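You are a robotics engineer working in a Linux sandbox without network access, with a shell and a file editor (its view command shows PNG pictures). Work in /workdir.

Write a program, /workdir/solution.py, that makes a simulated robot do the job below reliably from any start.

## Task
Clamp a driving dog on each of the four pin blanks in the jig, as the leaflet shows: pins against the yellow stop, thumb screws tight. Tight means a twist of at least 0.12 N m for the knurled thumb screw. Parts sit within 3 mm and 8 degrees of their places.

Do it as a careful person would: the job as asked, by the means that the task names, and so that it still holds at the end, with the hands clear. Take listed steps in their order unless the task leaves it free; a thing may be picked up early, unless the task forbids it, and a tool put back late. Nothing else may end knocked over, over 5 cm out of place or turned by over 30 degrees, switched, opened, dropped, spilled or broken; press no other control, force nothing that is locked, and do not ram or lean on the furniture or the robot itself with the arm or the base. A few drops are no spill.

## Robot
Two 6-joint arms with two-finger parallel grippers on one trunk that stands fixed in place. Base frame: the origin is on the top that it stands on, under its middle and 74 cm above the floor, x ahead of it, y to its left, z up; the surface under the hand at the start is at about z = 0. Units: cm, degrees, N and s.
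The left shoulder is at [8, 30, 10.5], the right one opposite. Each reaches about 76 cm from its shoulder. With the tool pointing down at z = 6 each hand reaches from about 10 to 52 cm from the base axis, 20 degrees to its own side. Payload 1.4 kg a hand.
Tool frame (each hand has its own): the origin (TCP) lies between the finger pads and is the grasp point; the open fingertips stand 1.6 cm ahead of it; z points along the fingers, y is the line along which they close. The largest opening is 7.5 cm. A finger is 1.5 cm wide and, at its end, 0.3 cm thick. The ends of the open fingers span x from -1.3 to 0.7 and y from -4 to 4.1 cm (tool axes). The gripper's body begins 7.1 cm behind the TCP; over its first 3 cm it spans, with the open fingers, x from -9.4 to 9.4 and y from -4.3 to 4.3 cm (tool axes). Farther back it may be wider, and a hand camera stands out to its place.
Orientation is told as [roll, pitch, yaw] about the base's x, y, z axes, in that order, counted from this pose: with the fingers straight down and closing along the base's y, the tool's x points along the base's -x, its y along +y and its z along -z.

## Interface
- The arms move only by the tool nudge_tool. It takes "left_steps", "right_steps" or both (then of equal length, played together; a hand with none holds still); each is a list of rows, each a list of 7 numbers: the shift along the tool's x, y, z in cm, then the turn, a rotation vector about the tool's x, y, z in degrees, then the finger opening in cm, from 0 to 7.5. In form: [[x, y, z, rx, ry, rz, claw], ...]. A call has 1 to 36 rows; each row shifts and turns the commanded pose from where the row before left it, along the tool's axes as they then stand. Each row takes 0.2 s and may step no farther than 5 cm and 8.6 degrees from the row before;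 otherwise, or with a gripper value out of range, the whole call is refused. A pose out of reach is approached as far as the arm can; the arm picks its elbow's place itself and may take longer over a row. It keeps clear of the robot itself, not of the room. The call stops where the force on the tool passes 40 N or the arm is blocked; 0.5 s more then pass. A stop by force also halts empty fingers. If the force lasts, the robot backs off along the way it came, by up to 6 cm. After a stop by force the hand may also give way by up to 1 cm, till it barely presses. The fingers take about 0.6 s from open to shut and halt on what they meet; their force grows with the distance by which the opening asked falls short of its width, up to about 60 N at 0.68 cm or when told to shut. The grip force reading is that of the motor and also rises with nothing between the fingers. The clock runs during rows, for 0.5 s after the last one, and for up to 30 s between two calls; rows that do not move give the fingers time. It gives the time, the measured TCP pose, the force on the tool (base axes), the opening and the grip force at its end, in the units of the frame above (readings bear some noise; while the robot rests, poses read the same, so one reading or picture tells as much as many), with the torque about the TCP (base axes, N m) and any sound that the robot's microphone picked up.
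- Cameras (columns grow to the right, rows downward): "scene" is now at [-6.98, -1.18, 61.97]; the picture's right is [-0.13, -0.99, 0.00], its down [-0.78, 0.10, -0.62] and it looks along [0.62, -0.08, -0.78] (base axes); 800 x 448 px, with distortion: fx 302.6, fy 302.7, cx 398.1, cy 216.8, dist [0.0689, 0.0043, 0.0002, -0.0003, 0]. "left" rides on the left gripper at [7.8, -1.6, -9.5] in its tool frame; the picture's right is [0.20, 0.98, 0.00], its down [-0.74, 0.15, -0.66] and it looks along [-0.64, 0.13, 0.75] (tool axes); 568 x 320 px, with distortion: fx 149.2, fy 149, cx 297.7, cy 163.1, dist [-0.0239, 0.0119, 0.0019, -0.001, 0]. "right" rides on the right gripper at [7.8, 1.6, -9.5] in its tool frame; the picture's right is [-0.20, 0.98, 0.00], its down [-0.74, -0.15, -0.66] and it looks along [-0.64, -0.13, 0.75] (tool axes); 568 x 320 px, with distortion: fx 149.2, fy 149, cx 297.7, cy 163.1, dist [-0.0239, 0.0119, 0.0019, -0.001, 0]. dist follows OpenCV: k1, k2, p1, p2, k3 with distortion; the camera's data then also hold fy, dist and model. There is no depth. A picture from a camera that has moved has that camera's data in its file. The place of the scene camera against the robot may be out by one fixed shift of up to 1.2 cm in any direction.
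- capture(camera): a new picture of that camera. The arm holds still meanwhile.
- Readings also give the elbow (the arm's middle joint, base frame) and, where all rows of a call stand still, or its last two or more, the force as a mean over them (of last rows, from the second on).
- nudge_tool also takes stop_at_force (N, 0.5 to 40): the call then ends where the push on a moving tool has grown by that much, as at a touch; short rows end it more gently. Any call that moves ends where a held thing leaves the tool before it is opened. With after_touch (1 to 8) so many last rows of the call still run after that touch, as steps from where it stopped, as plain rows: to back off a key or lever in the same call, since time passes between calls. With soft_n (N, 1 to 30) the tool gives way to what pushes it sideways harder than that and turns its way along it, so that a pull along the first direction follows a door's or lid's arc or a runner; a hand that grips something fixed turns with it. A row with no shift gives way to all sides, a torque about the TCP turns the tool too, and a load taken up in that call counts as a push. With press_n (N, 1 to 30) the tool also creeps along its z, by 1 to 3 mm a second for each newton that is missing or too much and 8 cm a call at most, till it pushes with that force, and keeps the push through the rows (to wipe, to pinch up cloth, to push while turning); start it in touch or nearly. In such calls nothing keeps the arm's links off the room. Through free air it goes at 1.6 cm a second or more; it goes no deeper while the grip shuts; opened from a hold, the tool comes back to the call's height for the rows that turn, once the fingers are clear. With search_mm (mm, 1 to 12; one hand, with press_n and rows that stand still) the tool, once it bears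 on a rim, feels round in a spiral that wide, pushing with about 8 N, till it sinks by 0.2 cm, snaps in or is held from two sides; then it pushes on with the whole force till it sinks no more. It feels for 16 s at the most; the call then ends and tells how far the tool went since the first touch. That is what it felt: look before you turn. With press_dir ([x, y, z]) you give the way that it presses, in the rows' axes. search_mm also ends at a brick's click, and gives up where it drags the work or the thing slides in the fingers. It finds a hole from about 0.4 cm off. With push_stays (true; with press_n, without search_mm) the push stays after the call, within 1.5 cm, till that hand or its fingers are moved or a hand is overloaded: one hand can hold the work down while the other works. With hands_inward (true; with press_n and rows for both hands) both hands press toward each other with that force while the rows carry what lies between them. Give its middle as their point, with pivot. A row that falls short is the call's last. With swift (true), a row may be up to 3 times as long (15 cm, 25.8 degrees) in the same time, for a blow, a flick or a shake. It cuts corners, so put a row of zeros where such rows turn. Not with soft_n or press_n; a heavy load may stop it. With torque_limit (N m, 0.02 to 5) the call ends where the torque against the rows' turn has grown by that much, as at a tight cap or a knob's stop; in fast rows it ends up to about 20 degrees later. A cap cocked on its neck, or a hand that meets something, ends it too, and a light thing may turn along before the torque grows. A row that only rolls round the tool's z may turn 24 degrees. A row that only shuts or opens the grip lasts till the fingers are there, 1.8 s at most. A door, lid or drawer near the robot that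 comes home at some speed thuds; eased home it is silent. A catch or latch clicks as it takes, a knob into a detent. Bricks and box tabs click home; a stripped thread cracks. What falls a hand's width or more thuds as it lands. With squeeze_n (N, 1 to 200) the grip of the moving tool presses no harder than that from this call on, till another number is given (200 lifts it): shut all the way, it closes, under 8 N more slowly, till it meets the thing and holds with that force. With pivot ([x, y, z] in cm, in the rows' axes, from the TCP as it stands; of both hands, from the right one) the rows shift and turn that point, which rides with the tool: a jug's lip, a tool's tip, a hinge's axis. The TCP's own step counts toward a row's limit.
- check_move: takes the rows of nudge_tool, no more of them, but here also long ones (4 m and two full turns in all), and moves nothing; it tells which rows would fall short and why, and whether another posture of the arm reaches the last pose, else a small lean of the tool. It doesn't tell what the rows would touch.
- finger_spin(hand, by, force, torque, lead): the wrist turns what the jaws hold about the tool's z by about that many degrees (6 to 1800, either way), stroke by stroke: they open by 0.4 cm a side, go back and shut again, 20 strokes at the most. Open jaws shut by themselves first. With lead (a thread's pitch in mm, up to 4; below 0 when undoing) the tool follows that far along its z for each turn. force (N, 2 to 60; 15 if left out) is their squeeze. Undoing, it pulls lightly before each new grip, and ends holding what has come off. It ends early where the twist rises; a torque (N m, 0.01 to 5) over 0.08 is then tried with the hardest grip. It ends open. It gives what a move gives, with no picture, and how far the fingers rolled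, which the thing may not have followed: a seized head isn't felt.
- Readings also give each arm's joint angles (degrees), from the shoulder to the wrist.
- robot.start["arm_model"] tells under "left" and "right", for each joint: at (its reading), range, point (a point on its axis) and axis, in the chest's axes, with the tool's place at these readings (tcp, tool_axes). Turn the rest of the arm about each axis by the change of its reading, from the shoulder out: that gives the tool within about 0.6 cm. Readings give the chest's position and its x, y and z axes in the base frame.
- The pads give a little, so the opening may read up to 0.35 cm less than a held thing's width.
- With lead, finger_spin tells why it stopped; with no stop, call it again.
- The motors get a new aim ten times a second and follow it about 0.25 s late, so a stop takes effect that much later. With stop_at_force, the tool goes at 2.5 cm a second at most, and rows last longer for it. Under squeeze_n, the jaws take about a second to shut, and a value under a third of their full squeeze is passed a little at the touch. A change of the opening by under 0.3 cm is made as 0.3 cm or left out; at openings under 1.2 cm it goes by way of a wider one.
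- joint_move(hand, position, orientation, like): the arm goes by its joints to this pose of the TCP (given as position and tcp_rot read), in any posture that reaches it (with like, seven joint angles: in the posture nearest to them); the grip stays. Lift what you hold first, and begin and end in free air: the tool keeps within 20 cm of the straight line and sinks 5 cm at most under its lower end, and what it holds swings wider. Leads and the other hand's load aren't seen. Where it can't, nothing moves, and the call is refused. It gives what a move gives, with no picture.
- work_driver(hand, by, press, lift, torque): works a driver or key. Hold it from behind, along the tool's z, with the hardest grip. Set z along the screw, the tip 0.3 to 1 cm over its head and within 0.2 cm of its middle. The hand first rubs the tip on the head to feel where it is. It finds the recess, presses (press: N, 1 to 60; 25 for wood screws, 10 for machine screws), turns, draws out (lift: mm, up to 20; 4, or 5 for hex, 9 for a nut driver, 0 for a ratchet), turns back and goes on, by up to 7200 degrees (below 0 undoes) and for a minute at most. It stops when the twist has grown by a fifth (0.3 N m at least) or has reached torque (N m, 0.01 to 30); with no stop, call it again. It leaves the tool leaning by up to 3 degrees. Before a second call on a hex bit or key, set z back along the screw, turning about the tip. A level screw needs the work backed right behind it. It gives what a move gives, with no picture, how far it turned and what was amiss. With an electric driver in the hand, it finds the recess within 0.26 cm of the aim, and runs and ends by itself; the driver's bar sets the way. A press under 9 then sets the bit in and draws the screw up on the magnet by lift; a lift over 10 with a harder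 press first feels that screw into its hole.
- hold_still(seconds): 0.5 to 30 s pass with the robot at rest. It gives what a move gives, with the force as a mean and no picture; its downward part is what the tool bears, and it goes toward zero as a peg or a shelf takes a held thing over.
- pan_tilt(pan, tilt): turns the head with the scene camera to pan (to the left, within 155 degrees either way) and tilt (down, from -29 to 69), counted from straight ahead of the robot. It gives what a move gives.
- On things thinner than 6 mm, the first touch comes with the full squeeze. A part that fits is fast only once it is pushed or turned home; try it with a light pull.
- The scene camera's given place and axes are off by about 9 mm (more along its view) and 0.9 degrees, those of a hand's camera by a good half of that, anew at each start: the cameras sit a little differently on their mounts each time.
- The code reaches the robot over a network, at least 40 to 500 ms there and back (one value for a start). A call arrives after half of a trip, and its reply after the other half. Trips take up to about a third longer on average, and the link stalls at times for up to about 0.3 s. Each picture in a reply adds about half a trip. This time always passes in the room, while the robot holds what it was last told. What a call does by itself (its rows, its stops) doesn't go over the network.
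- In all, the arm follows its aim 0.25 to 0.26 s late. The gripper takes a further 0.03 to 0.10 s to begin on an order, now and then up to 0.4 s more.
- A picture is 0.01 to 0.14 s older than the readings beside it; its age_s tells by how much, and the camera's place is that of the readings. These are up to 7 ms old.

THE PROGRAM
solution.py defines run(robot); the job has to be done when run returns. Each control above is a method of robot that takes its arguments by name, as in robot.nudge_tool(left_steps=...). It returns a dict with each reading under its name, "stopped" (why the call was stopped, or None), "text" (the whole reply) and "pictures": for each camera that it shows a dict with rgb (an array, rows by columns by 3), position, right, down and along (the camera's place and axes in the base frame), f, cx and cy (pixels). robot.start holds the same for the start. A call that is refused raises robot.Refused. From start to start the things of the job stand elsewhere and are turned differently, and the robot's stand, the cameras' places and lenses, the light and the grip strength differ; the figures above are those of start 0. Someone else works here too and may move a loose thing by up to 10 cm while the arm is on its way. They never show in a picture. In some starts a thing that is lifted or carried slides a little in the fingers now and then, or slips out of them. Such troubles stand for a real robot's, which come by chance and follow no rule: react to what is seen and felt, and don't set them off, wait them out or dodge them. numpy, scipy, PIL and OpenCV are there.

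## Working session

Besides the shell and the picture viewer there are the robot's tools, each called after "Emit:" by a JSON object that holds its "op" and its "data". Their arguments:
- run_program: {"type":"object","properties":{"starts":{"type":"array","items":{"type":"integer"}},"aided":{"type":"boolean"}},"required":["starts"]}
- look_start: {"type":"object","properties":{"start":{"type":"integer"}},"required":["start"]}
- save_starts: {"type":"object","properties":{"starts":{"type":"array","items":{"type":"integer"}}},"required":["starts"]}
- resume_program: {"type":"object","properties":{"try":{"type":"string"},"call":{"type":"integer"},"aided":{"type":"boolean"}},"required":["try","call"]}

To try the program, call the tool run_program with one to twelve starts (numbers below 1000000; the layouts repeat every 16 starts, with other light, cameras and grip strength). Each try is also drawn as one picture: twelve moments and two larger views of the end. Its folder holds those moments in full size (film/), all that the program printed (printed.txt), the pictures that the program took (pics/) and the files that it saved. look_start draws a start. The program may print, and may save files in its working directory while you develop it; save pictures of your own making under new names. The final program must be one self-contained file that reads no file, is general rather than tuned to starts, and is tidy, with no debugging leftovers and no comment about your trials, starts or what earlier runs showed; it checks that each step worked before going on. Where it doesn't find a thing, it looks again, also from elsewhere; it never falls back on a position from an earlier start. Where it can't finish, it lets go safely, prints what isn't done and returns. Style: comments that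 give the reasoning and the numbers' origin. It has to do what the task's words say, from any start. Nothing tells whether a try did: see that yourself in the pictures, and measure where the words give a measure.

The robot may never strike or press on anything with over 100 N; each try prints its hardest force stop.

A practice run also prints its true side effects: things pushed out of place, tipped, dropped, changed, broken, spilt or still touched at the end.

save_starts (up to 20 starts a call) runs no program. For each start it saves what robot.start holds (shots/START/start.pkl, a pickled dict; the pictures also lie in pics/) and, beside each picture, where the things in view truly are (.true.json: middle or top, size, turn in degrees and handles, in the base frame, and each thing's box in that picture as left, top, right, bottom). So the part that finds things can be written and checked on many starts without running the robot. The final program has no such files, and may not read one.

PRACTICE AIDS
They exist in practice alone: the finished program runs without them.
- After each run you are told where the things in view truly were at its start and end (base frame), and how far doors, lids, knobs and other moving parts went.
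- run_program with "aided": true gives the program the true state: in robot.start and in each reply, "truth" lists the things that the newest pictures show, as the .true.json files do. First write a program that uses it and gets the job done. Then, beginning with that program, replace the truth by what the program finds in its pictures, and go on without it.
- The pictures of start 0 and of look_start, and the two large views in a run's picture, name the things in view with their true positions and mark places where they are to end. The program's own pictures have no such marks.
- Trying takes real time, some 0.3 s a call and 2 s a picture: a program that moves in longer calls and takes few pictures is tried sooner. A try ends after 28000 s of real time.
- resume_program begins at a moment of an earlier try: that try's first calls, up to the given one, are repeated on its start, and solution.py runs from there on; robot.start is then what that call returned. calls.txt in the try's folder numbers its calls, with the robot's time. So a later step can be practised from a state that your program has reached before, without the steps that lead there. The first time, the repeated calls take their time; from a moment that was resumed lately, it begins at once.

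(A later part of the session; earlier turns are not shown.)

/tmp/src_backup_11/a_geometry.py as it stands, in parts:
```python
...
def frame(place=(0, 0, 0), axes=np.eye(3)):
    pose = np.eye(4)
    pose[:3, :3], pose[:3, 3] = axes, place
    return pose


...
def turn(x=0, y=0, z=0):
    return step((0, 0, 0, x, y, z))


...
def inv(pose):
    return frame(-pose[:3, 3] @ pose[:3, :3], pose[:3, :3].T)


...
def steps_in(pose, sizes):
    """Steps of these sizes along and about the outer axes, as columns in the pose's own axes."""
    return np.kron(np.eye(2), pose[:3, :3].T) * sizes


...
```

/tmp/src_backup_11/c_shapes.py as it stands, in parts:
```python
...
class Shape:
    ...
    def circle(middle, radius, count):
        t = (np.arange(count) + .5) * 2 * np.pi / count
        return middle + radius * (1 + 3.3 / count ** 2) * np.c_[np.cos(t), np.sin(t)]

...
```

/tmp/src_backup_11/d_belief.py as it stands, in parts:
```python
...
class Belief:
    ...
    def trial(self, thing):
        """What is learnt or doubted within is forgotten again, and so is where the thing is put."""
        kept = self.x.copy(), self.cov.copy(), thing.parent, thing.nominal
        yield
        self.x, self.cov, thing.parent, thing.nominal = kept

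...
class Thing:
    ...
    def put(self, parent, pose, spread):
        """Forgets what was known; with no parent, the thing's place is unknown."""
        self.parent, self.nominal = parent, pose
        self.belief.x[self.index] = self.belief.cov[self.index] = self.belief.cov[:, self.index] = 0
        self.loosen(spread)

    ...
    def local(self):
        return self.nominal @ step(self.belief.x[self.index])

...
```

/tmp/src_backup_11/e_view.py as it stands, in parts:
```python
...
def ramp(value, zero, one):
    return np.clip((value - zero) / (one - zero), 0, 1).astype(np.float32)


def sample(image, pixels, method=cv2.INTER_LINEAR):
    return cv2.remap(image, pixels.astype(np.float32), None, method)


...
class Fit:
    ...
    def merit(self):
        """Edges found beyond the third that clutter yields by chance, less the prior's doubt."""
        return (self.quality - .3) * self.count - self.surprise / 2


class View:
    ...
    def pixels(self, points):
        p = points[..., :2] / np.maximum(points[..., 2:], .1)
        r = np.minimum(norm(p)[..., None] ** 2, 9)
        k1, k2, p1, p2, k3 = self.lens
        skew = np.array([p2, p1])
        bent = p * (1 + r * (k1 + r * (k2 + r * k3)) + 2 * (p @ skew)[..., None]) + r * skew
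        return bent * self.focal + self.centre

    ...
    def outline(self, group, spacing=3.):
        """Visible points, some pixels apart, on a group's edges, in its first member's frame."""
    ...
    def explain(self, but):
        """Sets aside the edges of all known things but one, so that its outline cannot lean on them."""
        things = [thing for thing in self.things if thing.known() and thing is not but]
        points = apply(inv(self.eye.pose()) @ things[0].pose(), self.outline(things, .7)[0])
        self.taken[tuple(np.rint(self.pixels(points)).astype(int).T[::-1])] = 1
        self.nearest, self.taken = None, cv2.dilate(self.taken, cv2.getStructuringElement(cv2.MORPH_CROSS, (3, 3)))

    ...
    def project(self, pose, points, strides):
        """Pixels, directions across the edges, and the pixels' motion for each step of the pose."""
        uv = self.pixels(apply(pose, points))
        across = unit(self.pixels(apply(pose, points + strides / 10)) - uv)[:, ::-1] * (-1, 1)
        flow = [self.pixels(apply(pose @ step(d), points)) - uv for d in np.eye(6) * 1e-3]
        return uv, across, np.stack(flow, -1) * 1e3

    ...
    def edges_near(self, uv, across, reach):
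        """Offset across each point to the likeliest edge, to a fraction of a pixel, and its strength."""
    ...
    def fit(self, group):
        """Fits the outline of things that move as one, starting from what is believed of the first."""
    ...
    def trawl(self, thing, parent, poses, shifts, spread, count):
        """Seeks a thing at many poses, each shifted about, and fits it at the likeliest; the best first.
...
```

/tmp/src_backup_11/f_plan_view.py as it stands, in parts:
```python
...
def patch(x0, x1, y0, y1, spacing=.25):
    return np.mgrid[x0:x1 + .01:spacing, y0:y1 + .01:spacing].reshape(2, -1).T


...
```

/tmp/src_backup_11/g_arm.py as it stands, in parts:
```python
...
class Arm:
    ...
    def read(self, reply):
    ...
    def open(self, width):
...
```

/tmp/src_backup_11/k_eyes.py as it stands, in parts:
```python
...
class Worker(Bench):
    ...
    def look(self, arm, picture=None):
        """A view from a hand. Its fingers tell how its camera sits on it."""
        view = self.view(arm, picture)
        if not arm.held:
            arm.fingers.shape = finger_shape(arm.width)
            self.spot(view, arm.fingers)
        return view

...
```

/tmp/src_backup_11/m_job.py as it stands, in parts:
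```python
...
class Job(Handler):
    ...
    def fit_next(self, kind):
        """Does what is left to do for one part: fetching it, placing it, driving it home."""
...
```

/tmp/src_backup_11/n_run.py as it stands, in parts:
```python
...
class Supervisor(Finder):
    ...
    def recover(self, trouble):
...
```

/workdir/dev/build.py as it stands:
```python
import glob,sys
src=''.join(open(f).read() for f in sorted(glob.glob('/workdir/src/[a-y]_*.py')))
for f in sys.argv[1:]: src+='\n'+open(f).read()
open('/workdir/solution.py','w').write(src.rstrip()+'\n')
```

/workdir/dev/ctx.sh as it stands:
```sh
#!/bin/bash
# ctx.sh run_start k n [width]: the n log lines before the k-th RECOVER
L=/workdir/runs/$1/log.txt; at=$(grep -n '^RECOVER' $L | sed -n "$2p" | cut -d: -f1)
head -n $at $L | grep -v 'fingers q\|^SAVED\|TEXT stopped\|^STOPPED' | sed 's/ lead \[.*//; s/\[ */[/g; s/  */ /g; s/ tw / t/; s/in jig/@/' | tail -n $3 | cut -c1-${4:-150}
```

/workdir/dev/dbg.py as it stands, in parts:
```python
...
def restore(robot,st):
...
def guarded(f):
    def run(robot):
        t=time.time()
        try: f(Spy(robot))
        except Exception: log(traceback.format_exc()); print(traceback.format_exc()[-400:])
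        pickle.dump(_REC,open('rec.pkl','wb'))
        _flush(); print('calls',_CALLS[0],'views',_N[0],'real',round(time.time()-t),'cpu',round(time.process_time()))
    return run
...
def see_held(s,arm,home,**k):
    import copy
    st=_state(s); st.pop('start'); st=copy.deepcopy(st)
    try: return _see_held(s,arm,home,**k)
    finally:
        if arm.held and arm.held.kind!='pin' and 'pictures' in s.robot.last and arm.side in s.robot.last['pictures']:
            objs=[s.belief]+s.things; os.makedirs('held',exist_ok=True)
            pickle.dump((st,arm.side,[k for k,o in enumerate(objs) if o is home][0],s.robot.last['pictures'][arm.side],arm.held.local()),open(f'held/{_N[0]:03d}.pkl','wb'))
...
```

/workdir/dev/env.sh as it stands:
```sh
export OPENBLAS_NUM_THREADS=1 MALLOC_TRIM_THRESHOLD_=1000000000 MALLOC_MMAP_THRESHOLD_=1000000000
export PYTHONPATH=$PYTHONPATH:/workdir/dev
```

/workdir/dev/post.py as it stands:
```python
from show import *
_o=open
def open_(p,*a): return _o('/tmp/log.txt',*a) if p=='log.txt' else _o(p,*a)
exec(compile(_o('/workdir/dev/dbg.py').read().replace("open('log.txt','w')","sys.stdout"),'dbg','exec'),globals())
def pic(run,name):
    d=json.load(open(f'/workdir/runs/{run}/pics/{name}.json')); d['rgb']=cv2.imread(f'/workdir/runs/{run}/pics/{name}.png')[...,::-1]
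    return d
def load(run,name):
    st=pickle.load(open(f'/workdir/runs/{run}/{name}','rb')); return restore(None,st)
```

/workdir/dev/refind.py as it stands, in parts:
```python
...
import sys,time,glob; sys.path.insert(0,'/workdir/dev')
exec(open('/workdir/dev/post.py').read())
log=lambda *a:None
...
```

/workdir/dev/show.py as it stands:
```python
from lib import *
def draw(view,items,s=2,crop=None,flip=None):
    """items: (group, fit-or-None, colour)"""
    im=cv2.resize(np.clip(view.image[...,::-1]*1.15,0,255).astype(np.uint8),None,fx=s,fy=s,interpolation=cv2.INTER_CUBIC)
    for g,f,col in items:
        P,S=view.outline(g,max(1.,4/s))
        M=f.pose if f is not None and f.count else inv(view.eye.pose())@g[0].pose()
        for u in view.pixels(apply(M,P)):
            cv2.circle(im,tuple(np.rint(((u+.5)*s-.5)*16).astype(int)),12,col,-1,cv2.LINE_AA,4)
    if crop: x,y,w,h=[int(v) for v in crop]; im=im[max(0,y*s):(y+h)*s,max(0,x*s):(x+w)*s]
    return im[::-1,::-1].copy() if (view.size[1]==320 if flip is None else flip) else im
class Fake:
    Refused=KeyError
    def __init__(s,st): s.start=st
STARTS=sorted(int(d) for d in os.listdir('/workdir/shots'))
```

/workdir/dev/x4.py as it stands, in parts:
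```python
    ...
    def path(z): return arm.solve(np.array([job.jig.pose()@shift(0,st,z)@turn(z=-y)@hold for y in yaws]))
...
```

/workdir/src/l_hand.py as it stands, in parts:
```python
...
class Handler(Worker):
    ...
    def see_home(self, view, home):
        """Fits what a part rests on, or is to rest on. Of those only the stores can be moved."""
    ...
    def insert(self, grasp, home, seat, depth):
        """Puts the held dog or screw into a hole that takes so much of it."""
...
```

```bash
cd /workdir; . dev/env.sh; grep -n 'SAVED trouble40' runs/043_start386/log.txt; cat > dev/x16.py <<'E'
# resume just before the look that shows the slid dog
def run(robot):
    st,side,home,p,after=pickle.load(open('/workdir/runs/043_start386/held/017.pkl','rb'))
    st['start']=pickle.load(open('/workdir/runs/043_start386/dog0.pkl','rb'))['start']
    job=restore(robot,st); arm=job.arms[side=='right']; trouble=None
    try: job.see_held(arm,job.stores['dog'])
    except Trouble as e: print('Trouble',e); trouble=e; job.failures=1
    for _ in range(8):
        try:
            if trouble: job.recover(trouble)
            job.fit_next('dog'); break
        except Trouble as e:
            print('Trouble',e); trouble=e; job.failures+=1
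    print(job.done)
run=guarded(run)
E
python dev/build.py dev/dbg.py dev/x16.py
```

```text
92:SAVED trouble40.pkl call 40
```

Emit:
{"op": "resume_program", "data": {"try": "043_start386", "call": 39, "aided": true}}

```text
start 386: the program ran to its end; ended at 682 s after 293 calls; force stops 0; side effects: none; picture: runs/044_start386/film.png
truly, at the start (base frame, cm): tailed driving dog middle [16.3, -5.4, 3.7], turned -170.0 degrees; plain pin blank middle [79.9, 6.8, 2.6], turned -149.0 degrees; tailed driving dog middle [10.0, -6.5, 3.7], turned -170.0 degrees; plain pin blank middle [76.3, 4.6, 2.6], turned -149.0 degrees; tailed driving dog middle [17.3, -11.7, 3.7], turned -170.0 degrees; plain pin blank middle [72.7, 2.4, 2.6], turned -149.0 degrees; tailed driving dog middle [11.0, -12.8, 3.7], turned -170.0 degrees; plain pin blank middle [69.2, 0.2, 2.6], turned -149.0 degrees; knurled thumb screw middle [31.7, 19.3, 1.8], turned -163.0 degrees; knurled thumb screw middle [26.7, 17.7, 1.8], turned -163.0 degrees; knurled thumb screw middle [33.2, 14.3, 1.8], turned -163.0 degrees; knurled thumb screw middle [28.3, 12.8, 1.8], turned -163.0 degrees; screw block middle [30.0, 16.0, 0.9], turned -163.0 degrees; dog block middle [13.6, -9.1, 1.4], turned -170.0 degrees; pin rest middle [74.5, 3.5, 1.4], turned -149.0 degrees
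truly, at the end (base frame, cm): tailed driving dog middle [39.5, -5.4, 4.3], turned 0.0 degrees; plain pin blank middle [79.9, 6.8, 2.6], turned -149.0 degrees; tailed driving dog middle [10.0, -6.7, 3.7], turned -171.0 degrees; plain pin blank middle [76.3, 4.6, 2.6], turned -149.0 degrees; tailed driving dog middle [53.5, -5.4, 4.3], turned -180.0 degrees; plain pin blank middle [72.7, 2.4, 2.6], turned -149.0 degrees; tailed driving dog middle [10.9, -13.0, 3.7], turned -174.0 degrees; plain pin blank middle [69.2, 0.2, 2.6], turned -149.0 degrees; knurled thumb screw middle [31.7, 19.3, 1.8], turned -163.0 degrees; knurled thumb screw middle [26.7, 17.7, 1.8], turned -163.0 degrees; knurled thumb screw middle [33.2, 14.3, 1.8], turned -163.0 degrees; knurled thumb screw middle [28.3, 12.8, 1.8], turned -163.0 degrees; screw block middle [30.0, 16.0, 0.9], turned -163.0 degrees; dog block middle [13.6, -9.4, 1.4], turned -171.0 degrees; pin rest middle [74.5, 3.5, 1.4], turned -149.0 degrees
Trouble the dog has slid in the fingers
Trouble the dog is not seen where it should be
Trouble right arm: stopped in row 9 (right hand): the held thing left the tool; the commanded pose is now the measured one
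{'dog': {10.5, -3.5}, 'pin': set(), 'screw': set()}
calls 332 views 62 real 550 cpu 136
```

```bash
cd /workdir; grep -n 'RECOVER\|^PLAN\|HUNT\|FOUND\|STOPOVER\|PUTBACK\|SETDOWN\|ENTER' runs/044_start386/log.txt | cut -c1-170 | head -40; bash dev/ctx.sh 044_start386 2 42 170
```

```text
4:RECOVER the dog has slid in the fingers ['see_held', 'see_held', 'seek_held']
41:   ENTER depth 0.20
68:   ENTER depth 0.21
97:   ENTER depth -0.68
130:   ENTER depth 0.14
138:RECOVER the dog is not seen where it should be ['fit_next', 'fit_next', 'place']
156:HUNT dog [47.45 -5.81  5.65]
189:FOUND dog [49.08 -6.29  5.52] tilt 68.0
190:STOPOVER right w 3.4 z [ 0.24  0.43 -0.87] -> dog block [3.2 3.2 5. ] [0. 0. 1.]
326:   ENTER depth -0.70
394:   ENTER depth 0.38
402:PLAN dog 0 -> 3.5 right w=1.38 hold [0.   0.64 1.03] z [ 0.38  0.07 -0.92]
429:RECOVER right arm: stopped in row 9 (right hand): the held thing left the tool; the commanded pose is now the measured one ['fit_next', 'fit_next', 'fetch', 'take', '
432:PLAN dog 3 -> -3.5 right w=1.38 hold [0.   0.5  1.11] z [ 0.19  0.18 -0.97]
476:   ENTER depth 0.04
490:   ENTER depth 1.10
 jig q=0.79 n=1012 s=0.1 moved [0.08 -0.03 -0.09 -0.11 -0.13 -0.03] z 0.01
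 ENTER depth -0.68
 move right n=2 short [-0.2 -0.01 -0.01 0.4 -0.04 0.06] q [36.8 17.8 96.5 28.7 112.4 29.7] t0.01 w 1.33
-- view 17 right call 93 [46.02 -5.62 10.7 ]
 jig q=0.79 n=1014 s=3.6 moved [0.08 0.05 0.01 0.02 -0.01 -0.12] z 0.01
 dog q=0.64 n=28 s=3.0 moved [0. -0.01 -0.86 -0.14 -0.03 0. ] @ [-0.31 3.54 8.49] [-57.3 -0.32 0.69]
 move right n=1 short [-0. 0. 0. 0.45 -0.06 0. ] q [36.8 17.7 96.5 29.1 112.9 29.7] t0.08 w 1.33
 move right n=1 short [0. -0. 0. 0.37 -0.1 0. ] q [36.8 17.7 96.4 29.2 112.9 29.7] t0.05 w 1.33
 move right n=1 short [0. 0. 0. 0.31 -0.08 -0. ] q [36.8 17.7 96.4 29.3 112.9 29.7] t0.03 w 1.33
 move right n=1 short [0. -0. 0. 0.26 -0.11 -0. ] q [36.8 17.7 96.4 29.4 112.9 29.7] t0.01 w 1.33
 move right n=1 short [0. 0. 0. 0.13 -0.02 -0. ] q [36.7 17.7 96.4 29.5 112.8 29.8] t-0.06 w 1.33
 move right n=1 short [-0. 0. -0. 0.13 -0.04 -0. ] q [36.7 17.7 96.4 29.6 112.8 29.8] t-0.05 w 1.33
 move right n=1 short [0. 0. -0. 0.12 0. 0. ] q [36.7 17.7 96.4 29.6 112.8 29.8] t-0.04 w 1.33
 move right n=1 short [0. 0. -0. 0.02 -0.01 0. ] q [36.7 17.7 96.4 29.7 112.7 29.8] t-0.03 w 1.33
 trim left 0.030
-- view 18 right call 102 [45.83 -5.83 10.69]
 jig q=0.81 n=993 s=4.0 moved [-0.03 -0.03 0. -0.02 -0.01 0.06] z 0.01
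 dog q=0.56 n=56 s=0.1 moved [-0. -0.03 -0.01 -0.11 -0.03 -0.01] @ [0.06 3.43 8.47] [-57.3 0.08 0.11]
 move right n=1 short [-0. 0. 0. -0.06 -0.16 -0. ] q [36.7 17.7 96.3 29.8 112.7 29.8] t-0.04 w 1.33
 move right n=1 short [0. 0. -0. -0. -0.06 0. ] q [36.7 17.6 96.3 29.8 112.6 29.8] t0.0 w 1.33
 move right n=1 short [-0. -0. 0. -0. -0.08 -0. ] q [36.7 17.6 96.3 29.8 112.6 29.8] t-0.03 w 1.33
 trim left 0.040
-- view 19 right call 106 [45.82 -5.86 10.71]
 jig q=0.81 n=994 s=1.1 moved [-0. -0.01 0. 0. -0. 0.01] z 0.01
 dog q=0.57 n=57 s=0.1 moved [-0. -0.03 -0.01 -0.04 -0.03 0. ] @ [0.06 3.39 8.48] [-57.3 0.01 0.17]
 move right n=1 short [-0. -0. 0. -0. -0. -0.] q [36.7 17.6 96.3 29.9 112.5 29.8] t-0.04 w 1.33
 trim left 0.020
-- view 20 right call 108 [45.81 -5.84 10.69]
 jig q=0.80 n=992 s=4.2 moved [-0.01 -0.01 -0. -0. 0. 0.02] z 0.01
 dog q=0.52 n=54 s=0.1 moved [0. -0.02 -0.01 0. -0.02 0.01] @ [0.05 3.38 8.47] [-57.3 -0.03 0.21]
 trim left 0.030
 move right n=5 short [0. 0.86 0. -0. -0. 0. ] q [36.7 17.7 96.2 30. 112.6 29.8] t0.02 w 1.33
-- view 21 right call 110 [45.82 -5.86 10.64]
 jig q=0.80 n=994 s=0.0 moved [-0. -0.02 -0.06 -0.08 -0.06 0.03] z 0.01
 ENTER depth 0.14
 move right n=6 short [-0.12 1.29 0.76 2.2 -0.05 -0.07] q [36.7 18.3 99. 22.8 112.4 29.9] t-0.02 w 1.33
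 resync
 move right n=6 short [0.02 0.39 -0.02 -0.77 -0.61 -0.11] q [39.7 11. 100.5 29.8 115. 32.4] t0.02 w 2.52
-- view 22 right call 116 [43.42 -5.59 13.17]
 jig q=0.78 n=855 s=0.2 moved [0.02 -0.01 -0.03 -0.03 -0.02 0. ] z 0.01
 dog NOT SEEN q=0.13 n=57 s=0.0
RECOVER the dog is not seen where it should be ['fit_next', 'fit_next', 'place']
```

```bash
cd /workdir; . dev/env.sh; sed -n 5,100p runs/044_start386/log.txt | grep -v 'fingers q\|^SAVED\|TEXT stopped\|^STOPPED\|move right\|jig q\|trim' | sed 's/ lead \[.*//; s/\[ */[/g; s/  */ /g; s/ tw / t/; s/in jig/@/' | cut -c1-170; python - <<'E'
import cv2,numpy as np
ims=[cv2.imread(f'runs/044_start386/v{n:03d}.jpg')[330:780,680:980] for n in (3,6,7,10,11,15,16,17,21,22)]
ims=[cv2.resize(i,None,fx=1.25,fy=1.25) for i in ims]
cv2.imwrite('/tmp/a.png',np.vstack([np.hstack(ims[:5]),np.hstack(ims[5:])]))
E
```

```text
-- view 2 right call 43 [44.53 -5.88 15.78]
 dog q=0.67 n=62 s=0.4 moved [-0. -0.05 -0.01 0.91 0.02 -0.06] @ [0.21 1.98 13.61] [-57.3 0.24 -0.23]
 resync
-- view 3 right call 46 [45.68 -6.12 11.84]
 dog q=0.56 n=54 s=0.2 moved [-0. -0.02 -0.01 0.61 0. -0.02] @ [0.28 3.06 9.59] [-57.29 -0.07 -0.77]
-- view 4 right call 48 [45.94 -5.75 11.29]
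 dog q=0.57 n=50 s=0.0 moved [-0. -0.01 -0. -0.06 0.02 -0.02] @ [-0.06 3.44 9.07] [-57.3 -0.14 0.29]
-- view 5 right call 55 [46.03 -5.83 11.37]
 dog q=0.55 n=60 s=0.1 moved [-0. -0.01 -0. -0.01 0.01 -0.04] @ [-0.01 3.55 9.18] [-57.3 0.1 0.25]
-- view 6 right call 58 [46. -5.83 11.36]
 dog q=0.54 n=57 s=0.0 moved [-0. -0.01 -0. 0.12 -0. -0.04] @ [-0.02 3.51 9.17] [-57.3 0.06 0.29]
-- view 7 right call 60 [46.02 -5.8 10.57]
 ENTER depth 0.20
-- view 8 right call 62 [46. -5.81 11.64]
 dog q=0.53 n=52 s=0.0 moved [-0. -0.01 -0. 0.08 0.02 -0.03] @ [-0.06 3.5 9.45] [-57.3 -0.04 0.53]
-- view 9 right call 68 [46.03 -5.83 11.67]
 dog q=0.55 n=61 s=0.1 moved [-0. -0.02 -0. 0.06 0.02 -0.04] @ [0.05 3.59 9.49] [-57.3 0.2 0.45]
-- view 10 right call 74 [46.03 -5.81 11.65]
 dog q=0.51 n=52 s=0.1 moved [-0. -0.02 -0. 0.01 0.02 -0.03] @ [-0.02 3.56 9.47] [-57.3 0.01 0.68]
-- view 11 right call 76 [46.12 -5.77 10.56]
 ENTER depth 0.21
-- view 12 right call 78 [45.91 -5.79 11.49]
 dog q=0.53 n=62 s=3.4 moved [-0.01 0.02 0.92 -0.07 -0.04 -0. ] @ [-0.01 3.38 10.22] [-57.3 -0.17 0.66]
-- view 13 right call 80 [46.2 -5.76 11.74]
 dog q=0.52 n=53 s=1.4 moved [-0. -0.1 0.12 -2.92 0.01 -0. ] @ [-0.04 3.8 10.61] [-57.29 0.21 0.87]
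-- view 14 right call 84 [45.97 -5.75 11.56]
 dog q=0.56 n=43 s=0.3 moved [0. 0. -0.15 0.84 -0.02 0.02] @ [-0.07 3.55 10.27] [-57.29 -0.25 0.92]
-- view 15 right call 88 [46. -5.81 11.67]
 dog q=0.46 n=43 s=0.2 moved [0. -0. -0.01 -0.19 0. -0.01] @ [-0.01 3.6 10.36] [-57.29 -0.09 0.84]
-- view 16 right call 91 [46.36 -5.66 10.51]
 ENTER depth -0.68
-- view 17 right call 93 [46.02 -5.62 10.7 ]
```

View /tmp/a.png

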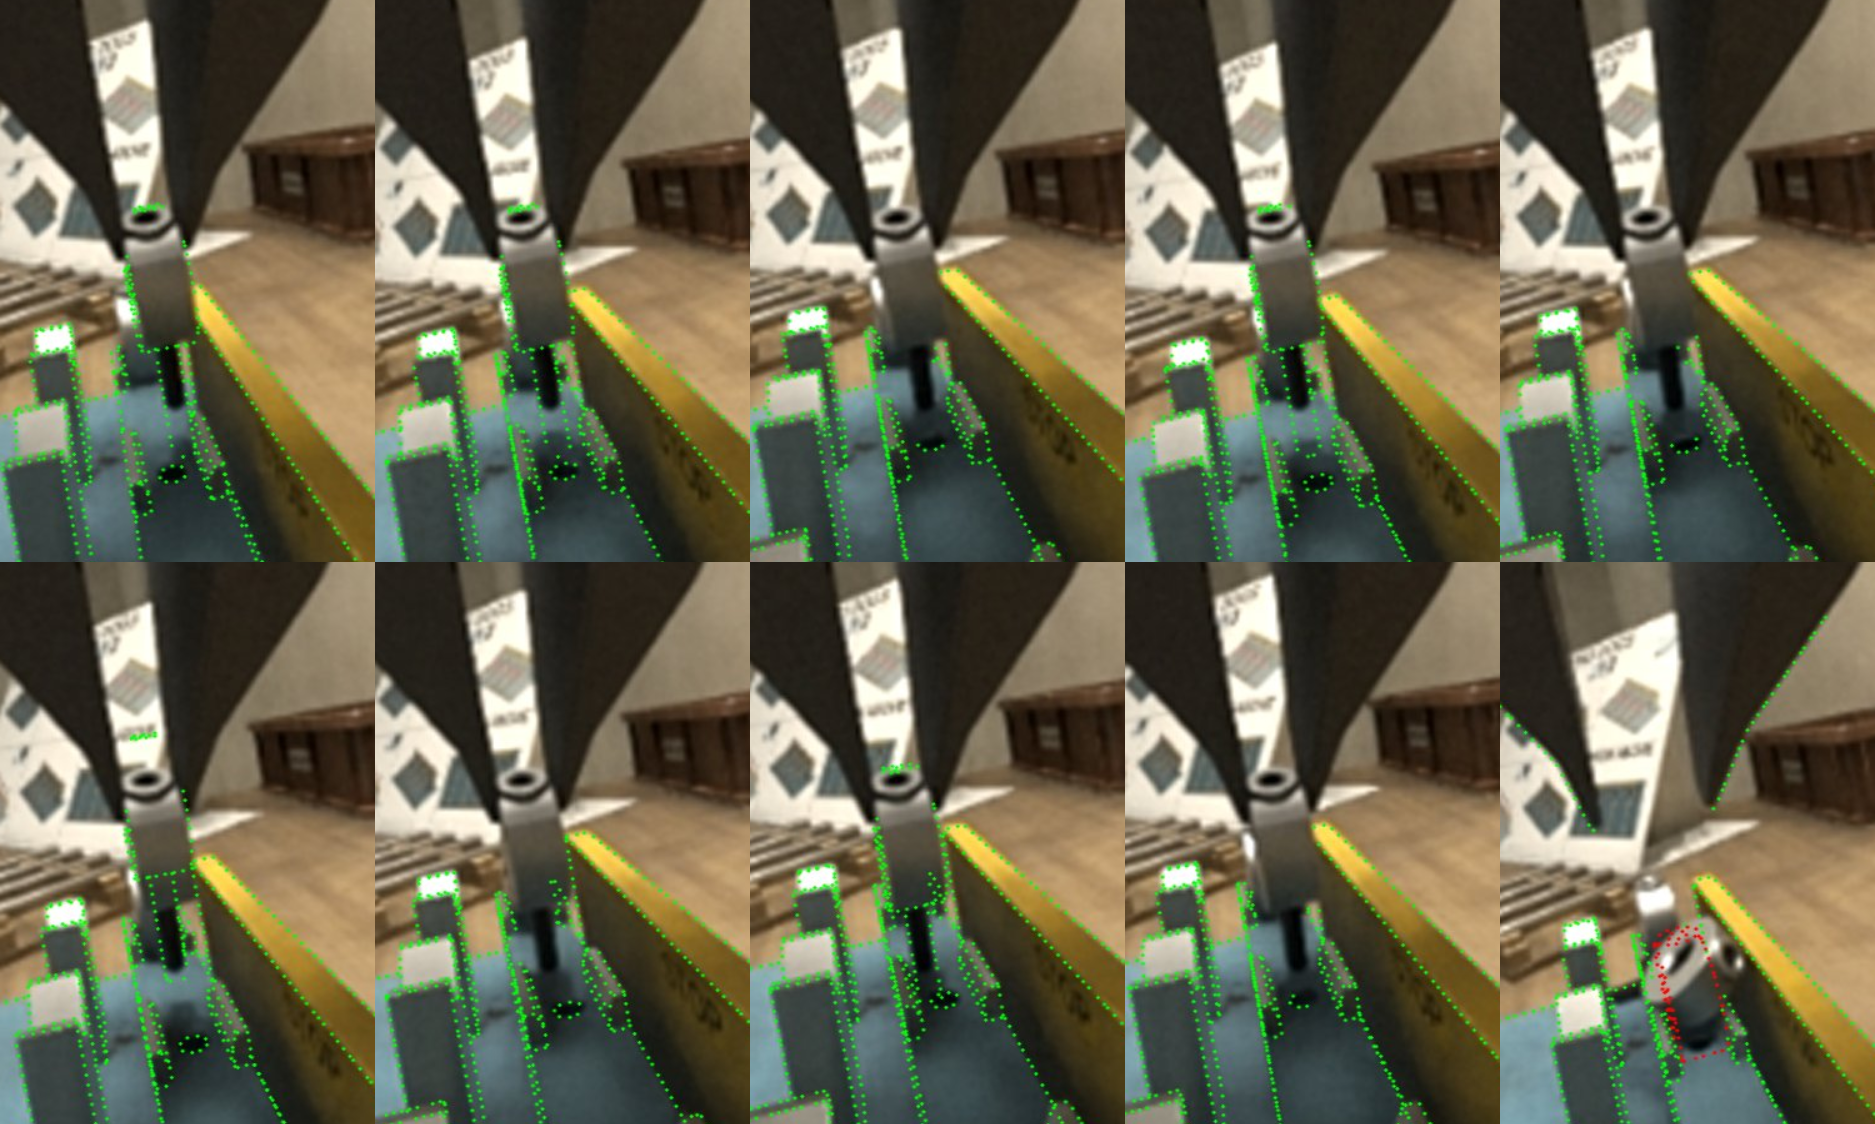

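```bash
cd /workdir; . dev/env.sh; cat > /tmp/t9.py <<'E'
import sys; sys.path.insert(0,'/workdir/dev')
exec(open('/workdir/dev/post.py').read())
log=lambda *a:None
run='/workdir/runs/043_start386'; start=pickle.load(open(run+'/dog0.pkl','rb'))['start']
rows=[]
for n in (18,19,23):
    st,side,home,p,after=pickle.load(open(f'{run}/held/{n:03d}.pkl','rb')); st['start']=start
    job=restore(None,st); arm=job.arms[side=='right']; part=arm.held; home=([job.belief]+job.things)[home]
    view=job.look(arm,p); job.see_home(view,home); view.explain(but=part)
    place=part.local(); ims=[]
    tilt=lambda m: np.degrees(np.arctan2(m[0,2],-m[2,2])).round()
    for t in (0,8,16,24,32,40):
        pose=frame((.6,0,2.6))@turn(y=-t)@frame(axes=place[:3,:3])
        if tilt(pose)<tilt(place)-1: pose=frame((.6,0,2.6))@turn(y=t)@frame(axes=place[:3,:3])
        part.put(arm,pose,steps_in(pose,(.15,.02,.15,.3,.3,.3)))
        f=view.fit([part]); m=arm.eye.local()@f.pose
        print(n,m[:3,3],tilt(m),f.count,round(f.quality,2),round(f.merit(),1))
        P,S=view.outline([part]); uv,across,_=view.project(f.pose,P,S); off,stg=view.edges_near(uv,across,1.5)
        fresh=sample(view.taken,(uv+off[:,None]*across)[None])[0]<.5
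        s=8; im=cv2.resize(np.clip(view.image[...,::-1]*1.15,0,255).astype(np.uint8),None,fx=s,fy=s,interpolation=cv2.INTER_CUBIC)
        for u,o,g,fr in zip(uv,off,stg,fresh):
            ok=ramp(np.array(g),.15,.6)*(abs(o)<.7)
            cv2.circle(im,tuple(np.rint((u+.5)*s-.5).astype(int)),3,(255,0,0) if not fr else (0,int(255*ok),int(255*(1-ok))),-1)
        c=view.pixels((inv(arm.eye.local())@place)[:3,3]).astype(int)
        ims.append(im[(c[1]-48)*s:(c[1]+25)*s,(c[0]-17)*s:(c[0]+17)*s][::-1,::-1])
    rows.append(np.hstack(ims))
cv2.imwrite('/tmp/a.png',np.vstack(rows[:2]))
E
python /tmp/t9.py
```

```text
18 [ 0.58 -0.01  2.58] -48.0 63 0.6 18.7
18 [ 0.59 -0.01  2.5 ] -40.0 66 0.58 18.1
18 [ 0.58 -0.01  2.62] -32.0 61 0.6 18.3
18 [ 0.59 -0.01  2.59] -24.0 57 0.6 16.9
18 [ 0.58 -0.    2.64] -16.0 58 0.61 17.8
18 [ 0.58 -0.01  2.56] -8.0 56 0.59 16.4
19 [ 0.59 -0.01  2.6 ] -48.0 60 0.58 16.8
19 [ 0.69 -0.01  2.62] -40.0 51 0.55 12.4
19 [ 0.65 -0.01  2.61] -32.0 57 0.47 9.7
19 [ 0.6  -0.    2.61] -24.0 53 0.48 9.7
19 [ 0.64 -0.    2.62] -16.0 53 0.52 11.4
19 [ 0.58 -0.    2.59] -8.0 50 0.51 10.3
23 [ 0.59 -0.01  2.62] -49.0 60 0.61 18.3
23 [ 0.6  -0.01  2.63] -41.0 54 0.51 11.4
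23 [ 0.66 -0.01  2.61] -33.0 58 0.54 13.9
23 [ 0.6  -0.01  2.63] -25.0 51 0.58 14.2
23 [0.61 0.   2.66] -17.0 54 0.54 12.8
23 [ 0.59 -0.    2.56] -9.0 52 0.5 10.6
```

View /tmp/a.png

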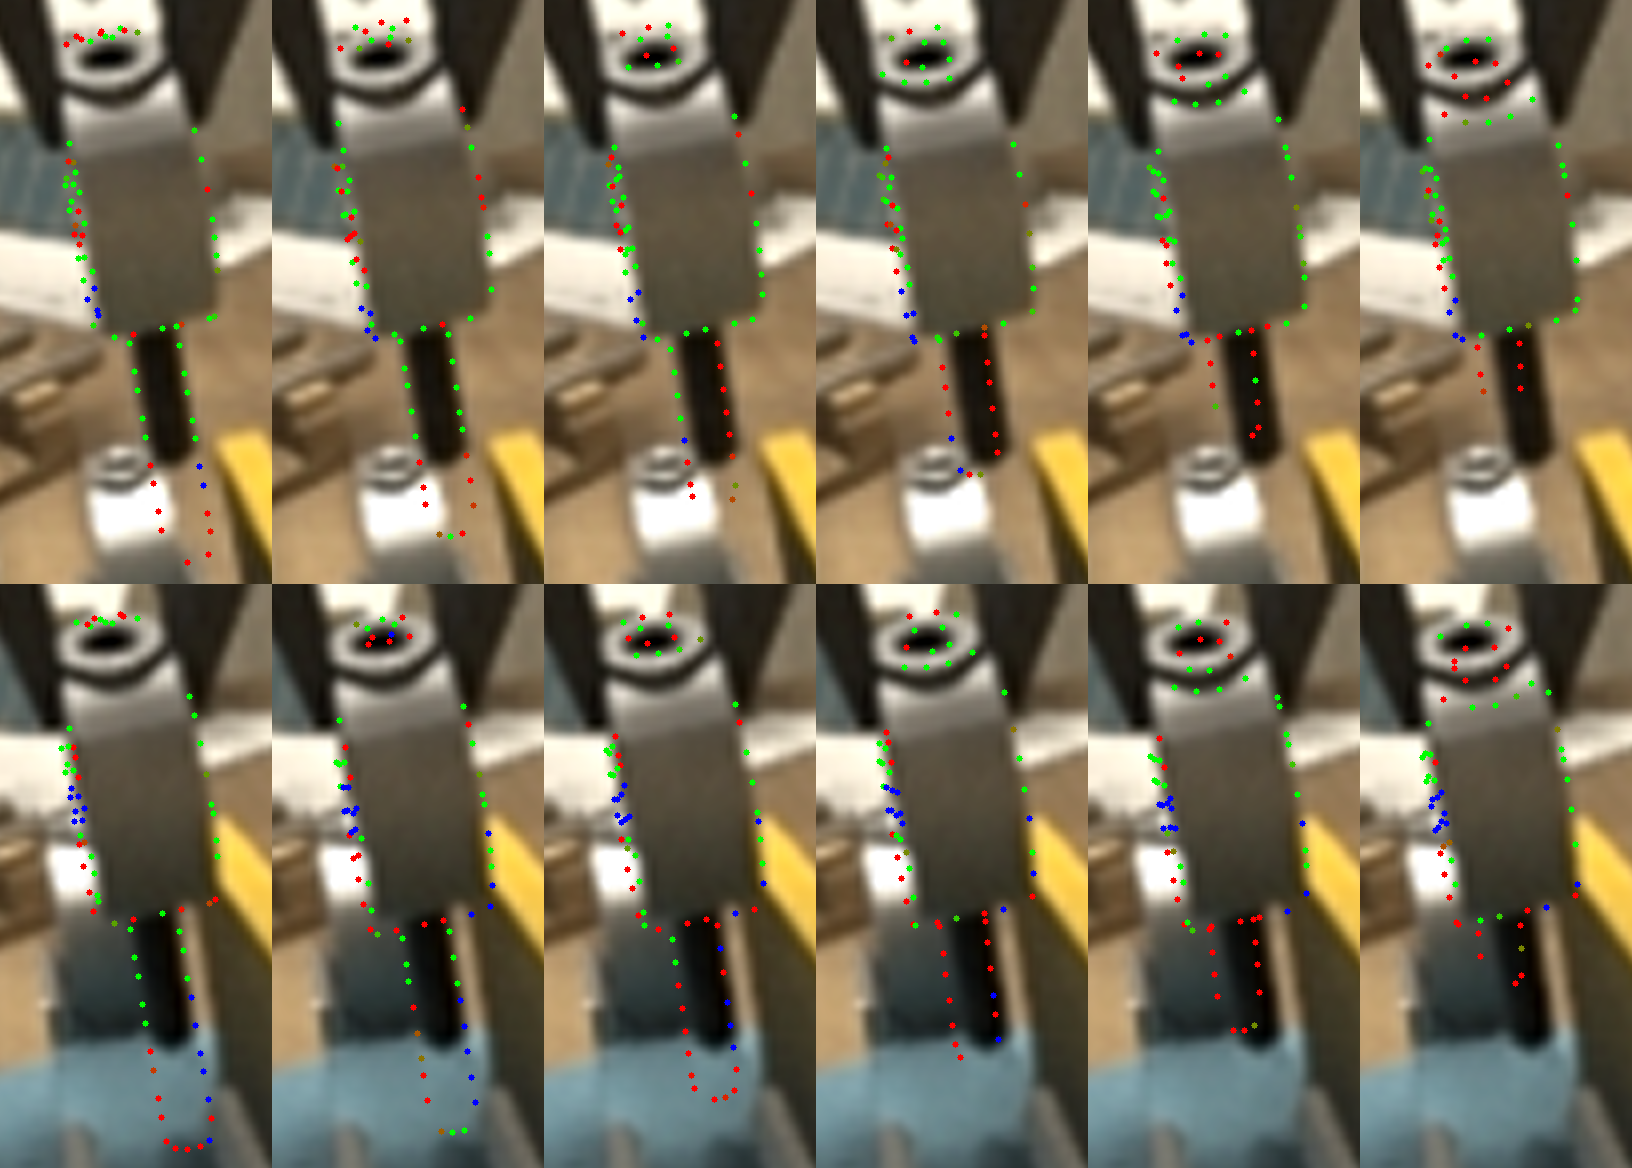

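```bash
cd /workdir; . dev/env.sh; cat > /tmp/t6.py <<'E'
import sys; sys.path.insert(0,'/workdir/dev')
exec(open('/workdir/dev/post.py').read())
log=lambda *a:None
ims=[]
cases=[('036_start323',40),('039_start374',23),('039_start377',33),('043_start386',17),('044_start386',1)]+[('043_start386',n) for n in (18,19,20,23,73)]+[('044_start386',n) for n in (2,3,5)]
for r,n in cases:
    run='/workdir/runs/'+r; start=pickle.load(open(run.replace('044','043')+'/dog0.pkl','rb'))['start']
    st,side,home,p,after=pickle.load(open(f'{run}/held/{n:03d}.pkl','rb')); st['start']=start
    job=restore(None,st); arm=job.arms[side=='right']; part=arm.held; home=([job.belief]+job.things)[home]
    view=job.look(arm,p); job.see_home(view,home); view.explain(but=part)
    if (r,n)==('043_start386',17): orig=part.local()
    elif '386' in r: part.put(arm,orig,.01)
    place=part.local()
    tilt=lambda m: np.degrees(np.arctan2(m[0,2],-m[2,2])).round()
    with job.belief.trial(part):
        f0=view.fit([part])
    print(r,n,'place',place[:3,3],tilt(place),'near',f0.count,round(f0.quality,2),round(f0.merit(),1))
    for spread in ((.2,.02,.2,.3,6,.3),(.2,.04,.2,1.5,6,1.5),(.2,.05,.2,2.5,6,2.5)):
        row=''
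        for tilts in ((0,),range(-56,57,8)):
            poses = [frame(place[:3, 3] + (0, 0, z)) @ turn(y=t) @ frame(axes=place[:3, :3]) for z in (0, .8, 1.6, 2.4) for t in tilts]
            shifts = np.insert(patch(-1.5, 1.5, -.5, .5, .12), 1, 0, 1)
            f=view.trawl(part, arm, poses, shifts, spread, 10)[0]
            m=arm.eye.local()@f.pose; row+=f'   {m[:3,3]} {tilt(m)} roll {np.degrees(m[1,2]):.1f} q={f.quality:.2f} m={f.merit():.1f}'
        print('  ',spread[3],row)
E
python /tmp/t6.py
```

```text
036_start323 40 place [-0.12  0.    1.22] -15.0 near 46 0.35 2.3
   0.3    [ 0.18 -0.    2.89] -16.0 roll -0.0 q=0.77 m=25.1   [ 0.18 -0.    2.89] -16.0 roll -0.0 q=0.77 m=25.1
   1.5    [ 0.17 -0.01  2.91] -16.0 roll -0.2 q=0.78 m=25.2   [ 0.02 -0.03  3.2 ] -23.0 roll -0.1 q=0.79 m=25.8
   2.5    [ 0.17 -0.01  2.91] -16.0 roll 0.1 q=0.77 m=25.5   [ 0.17 -0.01  2.91] -16.0 roll 0.1 q=0.77 m=25.5
039_start374 23 place [-0.57 -0.    0.78] -6.0 near 39 0.52 8.4
   0.3    [-0.29  0.    0.96] -10.0 roll -0.1 q=0.62 m=12.4   [-0.09 -0.01  1.18] -46.0 roll 0.0 q=0.84 m=25.0
   1.5    [-0.23  0.01  0.95] -11.0 roll 0.7 q=0.60 m=12.9   [-0.11 -0.    1.2 ] -45.0 roll 0.4 q=0.86 m=25.5
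   2.5    [-0.25 -0.02  0.92] -10.0 roll 2.1 q=0.66 m=14.4   [-0.11  0.    1.2 ] -45.0 roll 0.4 q=0.83 m=24.8
039_start377 33 place [-0.81 -0.02  1.3 ] -60.0 near 72 0.36 4.1
   0.3    [-1.65 -0.02  2.35] -58.0 roll -13.8 q=0.51 m=15.5   [-1.65 -0.02  2.35] -58.0 roll -13.8 q=0.51 m=15.5
   1.5    [-1.7  -0.04  2.37] -55.0 roll -13.2 q=0.53 m=16.6   [-1.7  -0.04  2.37] -55.0 roll -13.2 q=0.53 m=16.6
   2.5    [-1.71 -0.04  2.38] -55.0 roll -12.8 q=0.55 m=17.7   [-0.85 -0.06  1.56] -73.0 roll -11.8 q=0.58 m=19.4
043_start386 17 place [-0.15  0.    1.17] -23.0 near 47 0.37 3.4
   0.3    [0.72 0.   2.45] -23.0 roll 0.0 q=0.52 m=13.1   [0.69 0.   2.46] -48.0 roll 0.0 q=0.64 m=21.9
   1.5    [ 0.9  -0.01  2.33] -27.0 roll 1.8 q=0.78 m=29.2   [ 0.74 -0.02  2.43] -46.0 roll 0.1 q=0.78 m=30.8
   2.5    [ 0.89 -0.01  2.33] -27.0 roll 2.0 q=0.77 m=29.1   [ 0.63 -0.05  2.82] -34.0 roll 1.3 q=0.86 m=31.8
044_start386 1 place [-0.15  0.    1.17] -23.0 near 48 0.3 -0.1
   0.3    [0.72 0.01 2.44] -23.0 roll 0.1 q=0.54 m=14.6   [0.73 0.01 2.51] -51.0 roll -0.0 q=0.68 m=24.5
   1.5    [ 0.72 -0.02  2.37] -22.0 roll 1.6 q=0.82 m=31.0   [ 0.72 -0.02  2.37] -22.0 roll 1.6 q=0.82 m=31.0
   2.5    [ 0.73 -0.02  2.35] -22.0 roll 1.8 q=0.84 m=33.1   [ 0.73 -0.02  2.35] -22.0 roll 1.8 q=0.84 m=33.1
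043_start386 18 place [-0.15  0.    1.17] -23.0 near 50 0.27 -1.6
   0.3    [ 0.4  -0.01  2.95] -26.0 roll 0.0 q=0.59 m=15.4   [0.7  0.   2.28] -49.0 roll -0.0 q=0.60 m=20.0
   1.5    [ 0.72 -0.01  2.31] -22.0 roll 1.5 q=0.66 m=22.1   [ 0.72 -0.01  2.34] -23.0 roll 1.7 q=0.72 m=27.4
   2.5    [ 1.12 -0.02  1.47] -20.0 roll 1.0 q=0.63 m=23.1   [ 0.74 -0.    2.3 ] -22.0 roll 2.0 q=0.70 m=26.7
043_start386 19 place [-0.15  0.    1.17] -23.0 near 48 0.27 -1.5
   0.3    [0.71 0.   2.39] -23.0 roll 0.1 q=0.54 m=12.8   [0.71 0.   2.39] -23.0 roll 0.1 q=0.54 m=12.8
   1.5    [0.73 0.01 2.3 ] -22.0 roll 2.6 q=0.81 m=27.2   [0.73 0.   2.31] -22.0 roll 2.4 q=0.86 m=28.1
   2.5    [0.74 0.01 2.29] -22.0 roll 2.9 q=0.81 m=28.4   [0.74 0.01 2.29] -22.0 roll 2.9 q=0.81 m=28.4
043_start386 20 place [-0.15  0.    1.17] -23.0 near 45 0.34 1.6
   0.3    [0.85 0.   2.49] -20.0 roll 0.1 q=0.50 m=10.0   [-0.14 -0.01  2.42] -49.0 roll 0.1 q=0.63 m=14.4
   1.5    [ 0.85 -0.01  2.44] -20.0 roll 2.1 q=0.73 m=21.7   [0.61 0.   2.36] -0.0 roll 1.7 q=0.62 m=17.6
   2.5    [0.88 0.02 2.03] -21.0 roll 2.4 q=0.68 m=22.2   [0.61 0.01 2.34] 0.0 roll 2.7 q=0.60 m=16.6
043_start386 23 place [-0.15  0.    1.17] -23.0 near 47 0.3 -0.1
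   0.3    [ 0.71 -0.    2.34] -22.0 roll 0.1 q=0.53 m=12.4   [0.56 0.   2.4 ] 1.0 roll 0.1 q=0.50 m=11.3
   1.5    [ 0.72 -0.01  2.32] -22.0 roll 1.9 q=0.79 m=25.4   [ 0.58 -0.    2.37] 1.0 roll 1.5 q=0.58 m=15.1
   2.5    [0.89 0.01 2.36] -19.0 roll 2.4 q=0.79 m=25.3   [0.59 0.   2.36] 1.0 roll 2.3 q=0.59 m=15.8
043_start386 73 place [-0.15  0.    1.17] -23.0 near 52 0.25 -2.5
   0.3    [ 0.69 -0.    2.42] -29.0 roll 0.0 q=0.65 m=21.7   [ 0.69 -0.    2.42] -29.0 roll 0.0 q=0.65 m=21.7
   1.5    [0.7  0.02 2.37] -23.0 roll 0.9 q=0.70 m=23.9   [0.66 0.03 2.37] -21.0 roll 1.0 q=0.76 m=25.8
   2.5    [0.71 0.02 2.35] -22.0 roll 1.1 q=0.70 m=23.8   [0.67 0.03 2.35] -21.0 roll 1.1 q=0.77 m=26.1
044_start386 2 place [-0.15  0.    1.17] -23.0 near 49 0.27 -1.4
   0.3    [ 0.38 -0.01  2.99] -26.0 roll 0.0 q=0.57 m=14.4   [0.63 0.   2.53] -51.0 roll 0.0 q=0.72 m=21.7
   1.5    [0.73 0.01 2.28] -22.0 roll 1.9 q=0.70 m=22.8   [ 0.65 -0.    2.51] -51.0 roll 0.4 q=0.77 m=24.5
   2.5    [0.74 0.02 2.25] -22.0 roll 2.4 q=0.75 m=26.1   [0.89 0.01 2.37] -29.0 roll 1.8 q=0.77 m=26.4
044_start386 3 place [-0.15  0.    1.17] -23.0 near 43 0.14 -6.8
   0.3    [ 0.4  -0.01  2.94] -25.0 roll 0.0 q=0.47 m=8.1   [ 0.71 -0.    2.45] -49.0 roll 0.0 q=0.54 m=12.9
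   1.5    [0.94 0.01 2.33] -20.0 roll 2.1 q=0.67 m=19.3   [0.9  0.   2.38] -29.0 roll 1.5 q=0.66 m=19.7
   2.5    [0.95 0.01 2.31] -20.0 roll 2.4 q=0.67 m=19.4   [0.86 0.01 2.34] -27.0 roll 1.9 q=0.69 m=21.0
044_start386 5 place [-0.15  0.    1.17] -23.0 near 44 0.27 -1.3
   0.3    [ 0.39 -0.01  2.96] -26.0 roll 0.0 q=0.63 m=16.0   [-0.35 -0.    3.03] 2.0 roll 0.0 q=0.51 m=8.7
   1.5    [ 0.36 -0.02  2.97] -25.0 roll 2.3 q=0.77 m=23.3   [0.95 0.02 2.31] -20.0 roll 2.2 q=0.72 m=21.7
   2.5    [0.77 0.02 2.24] -22.0 roll 2.6 q=0.73 m=22.5   [0.77 0.02 2.24] -22.0 roll 2.6 q=0.73 m=22.5
```

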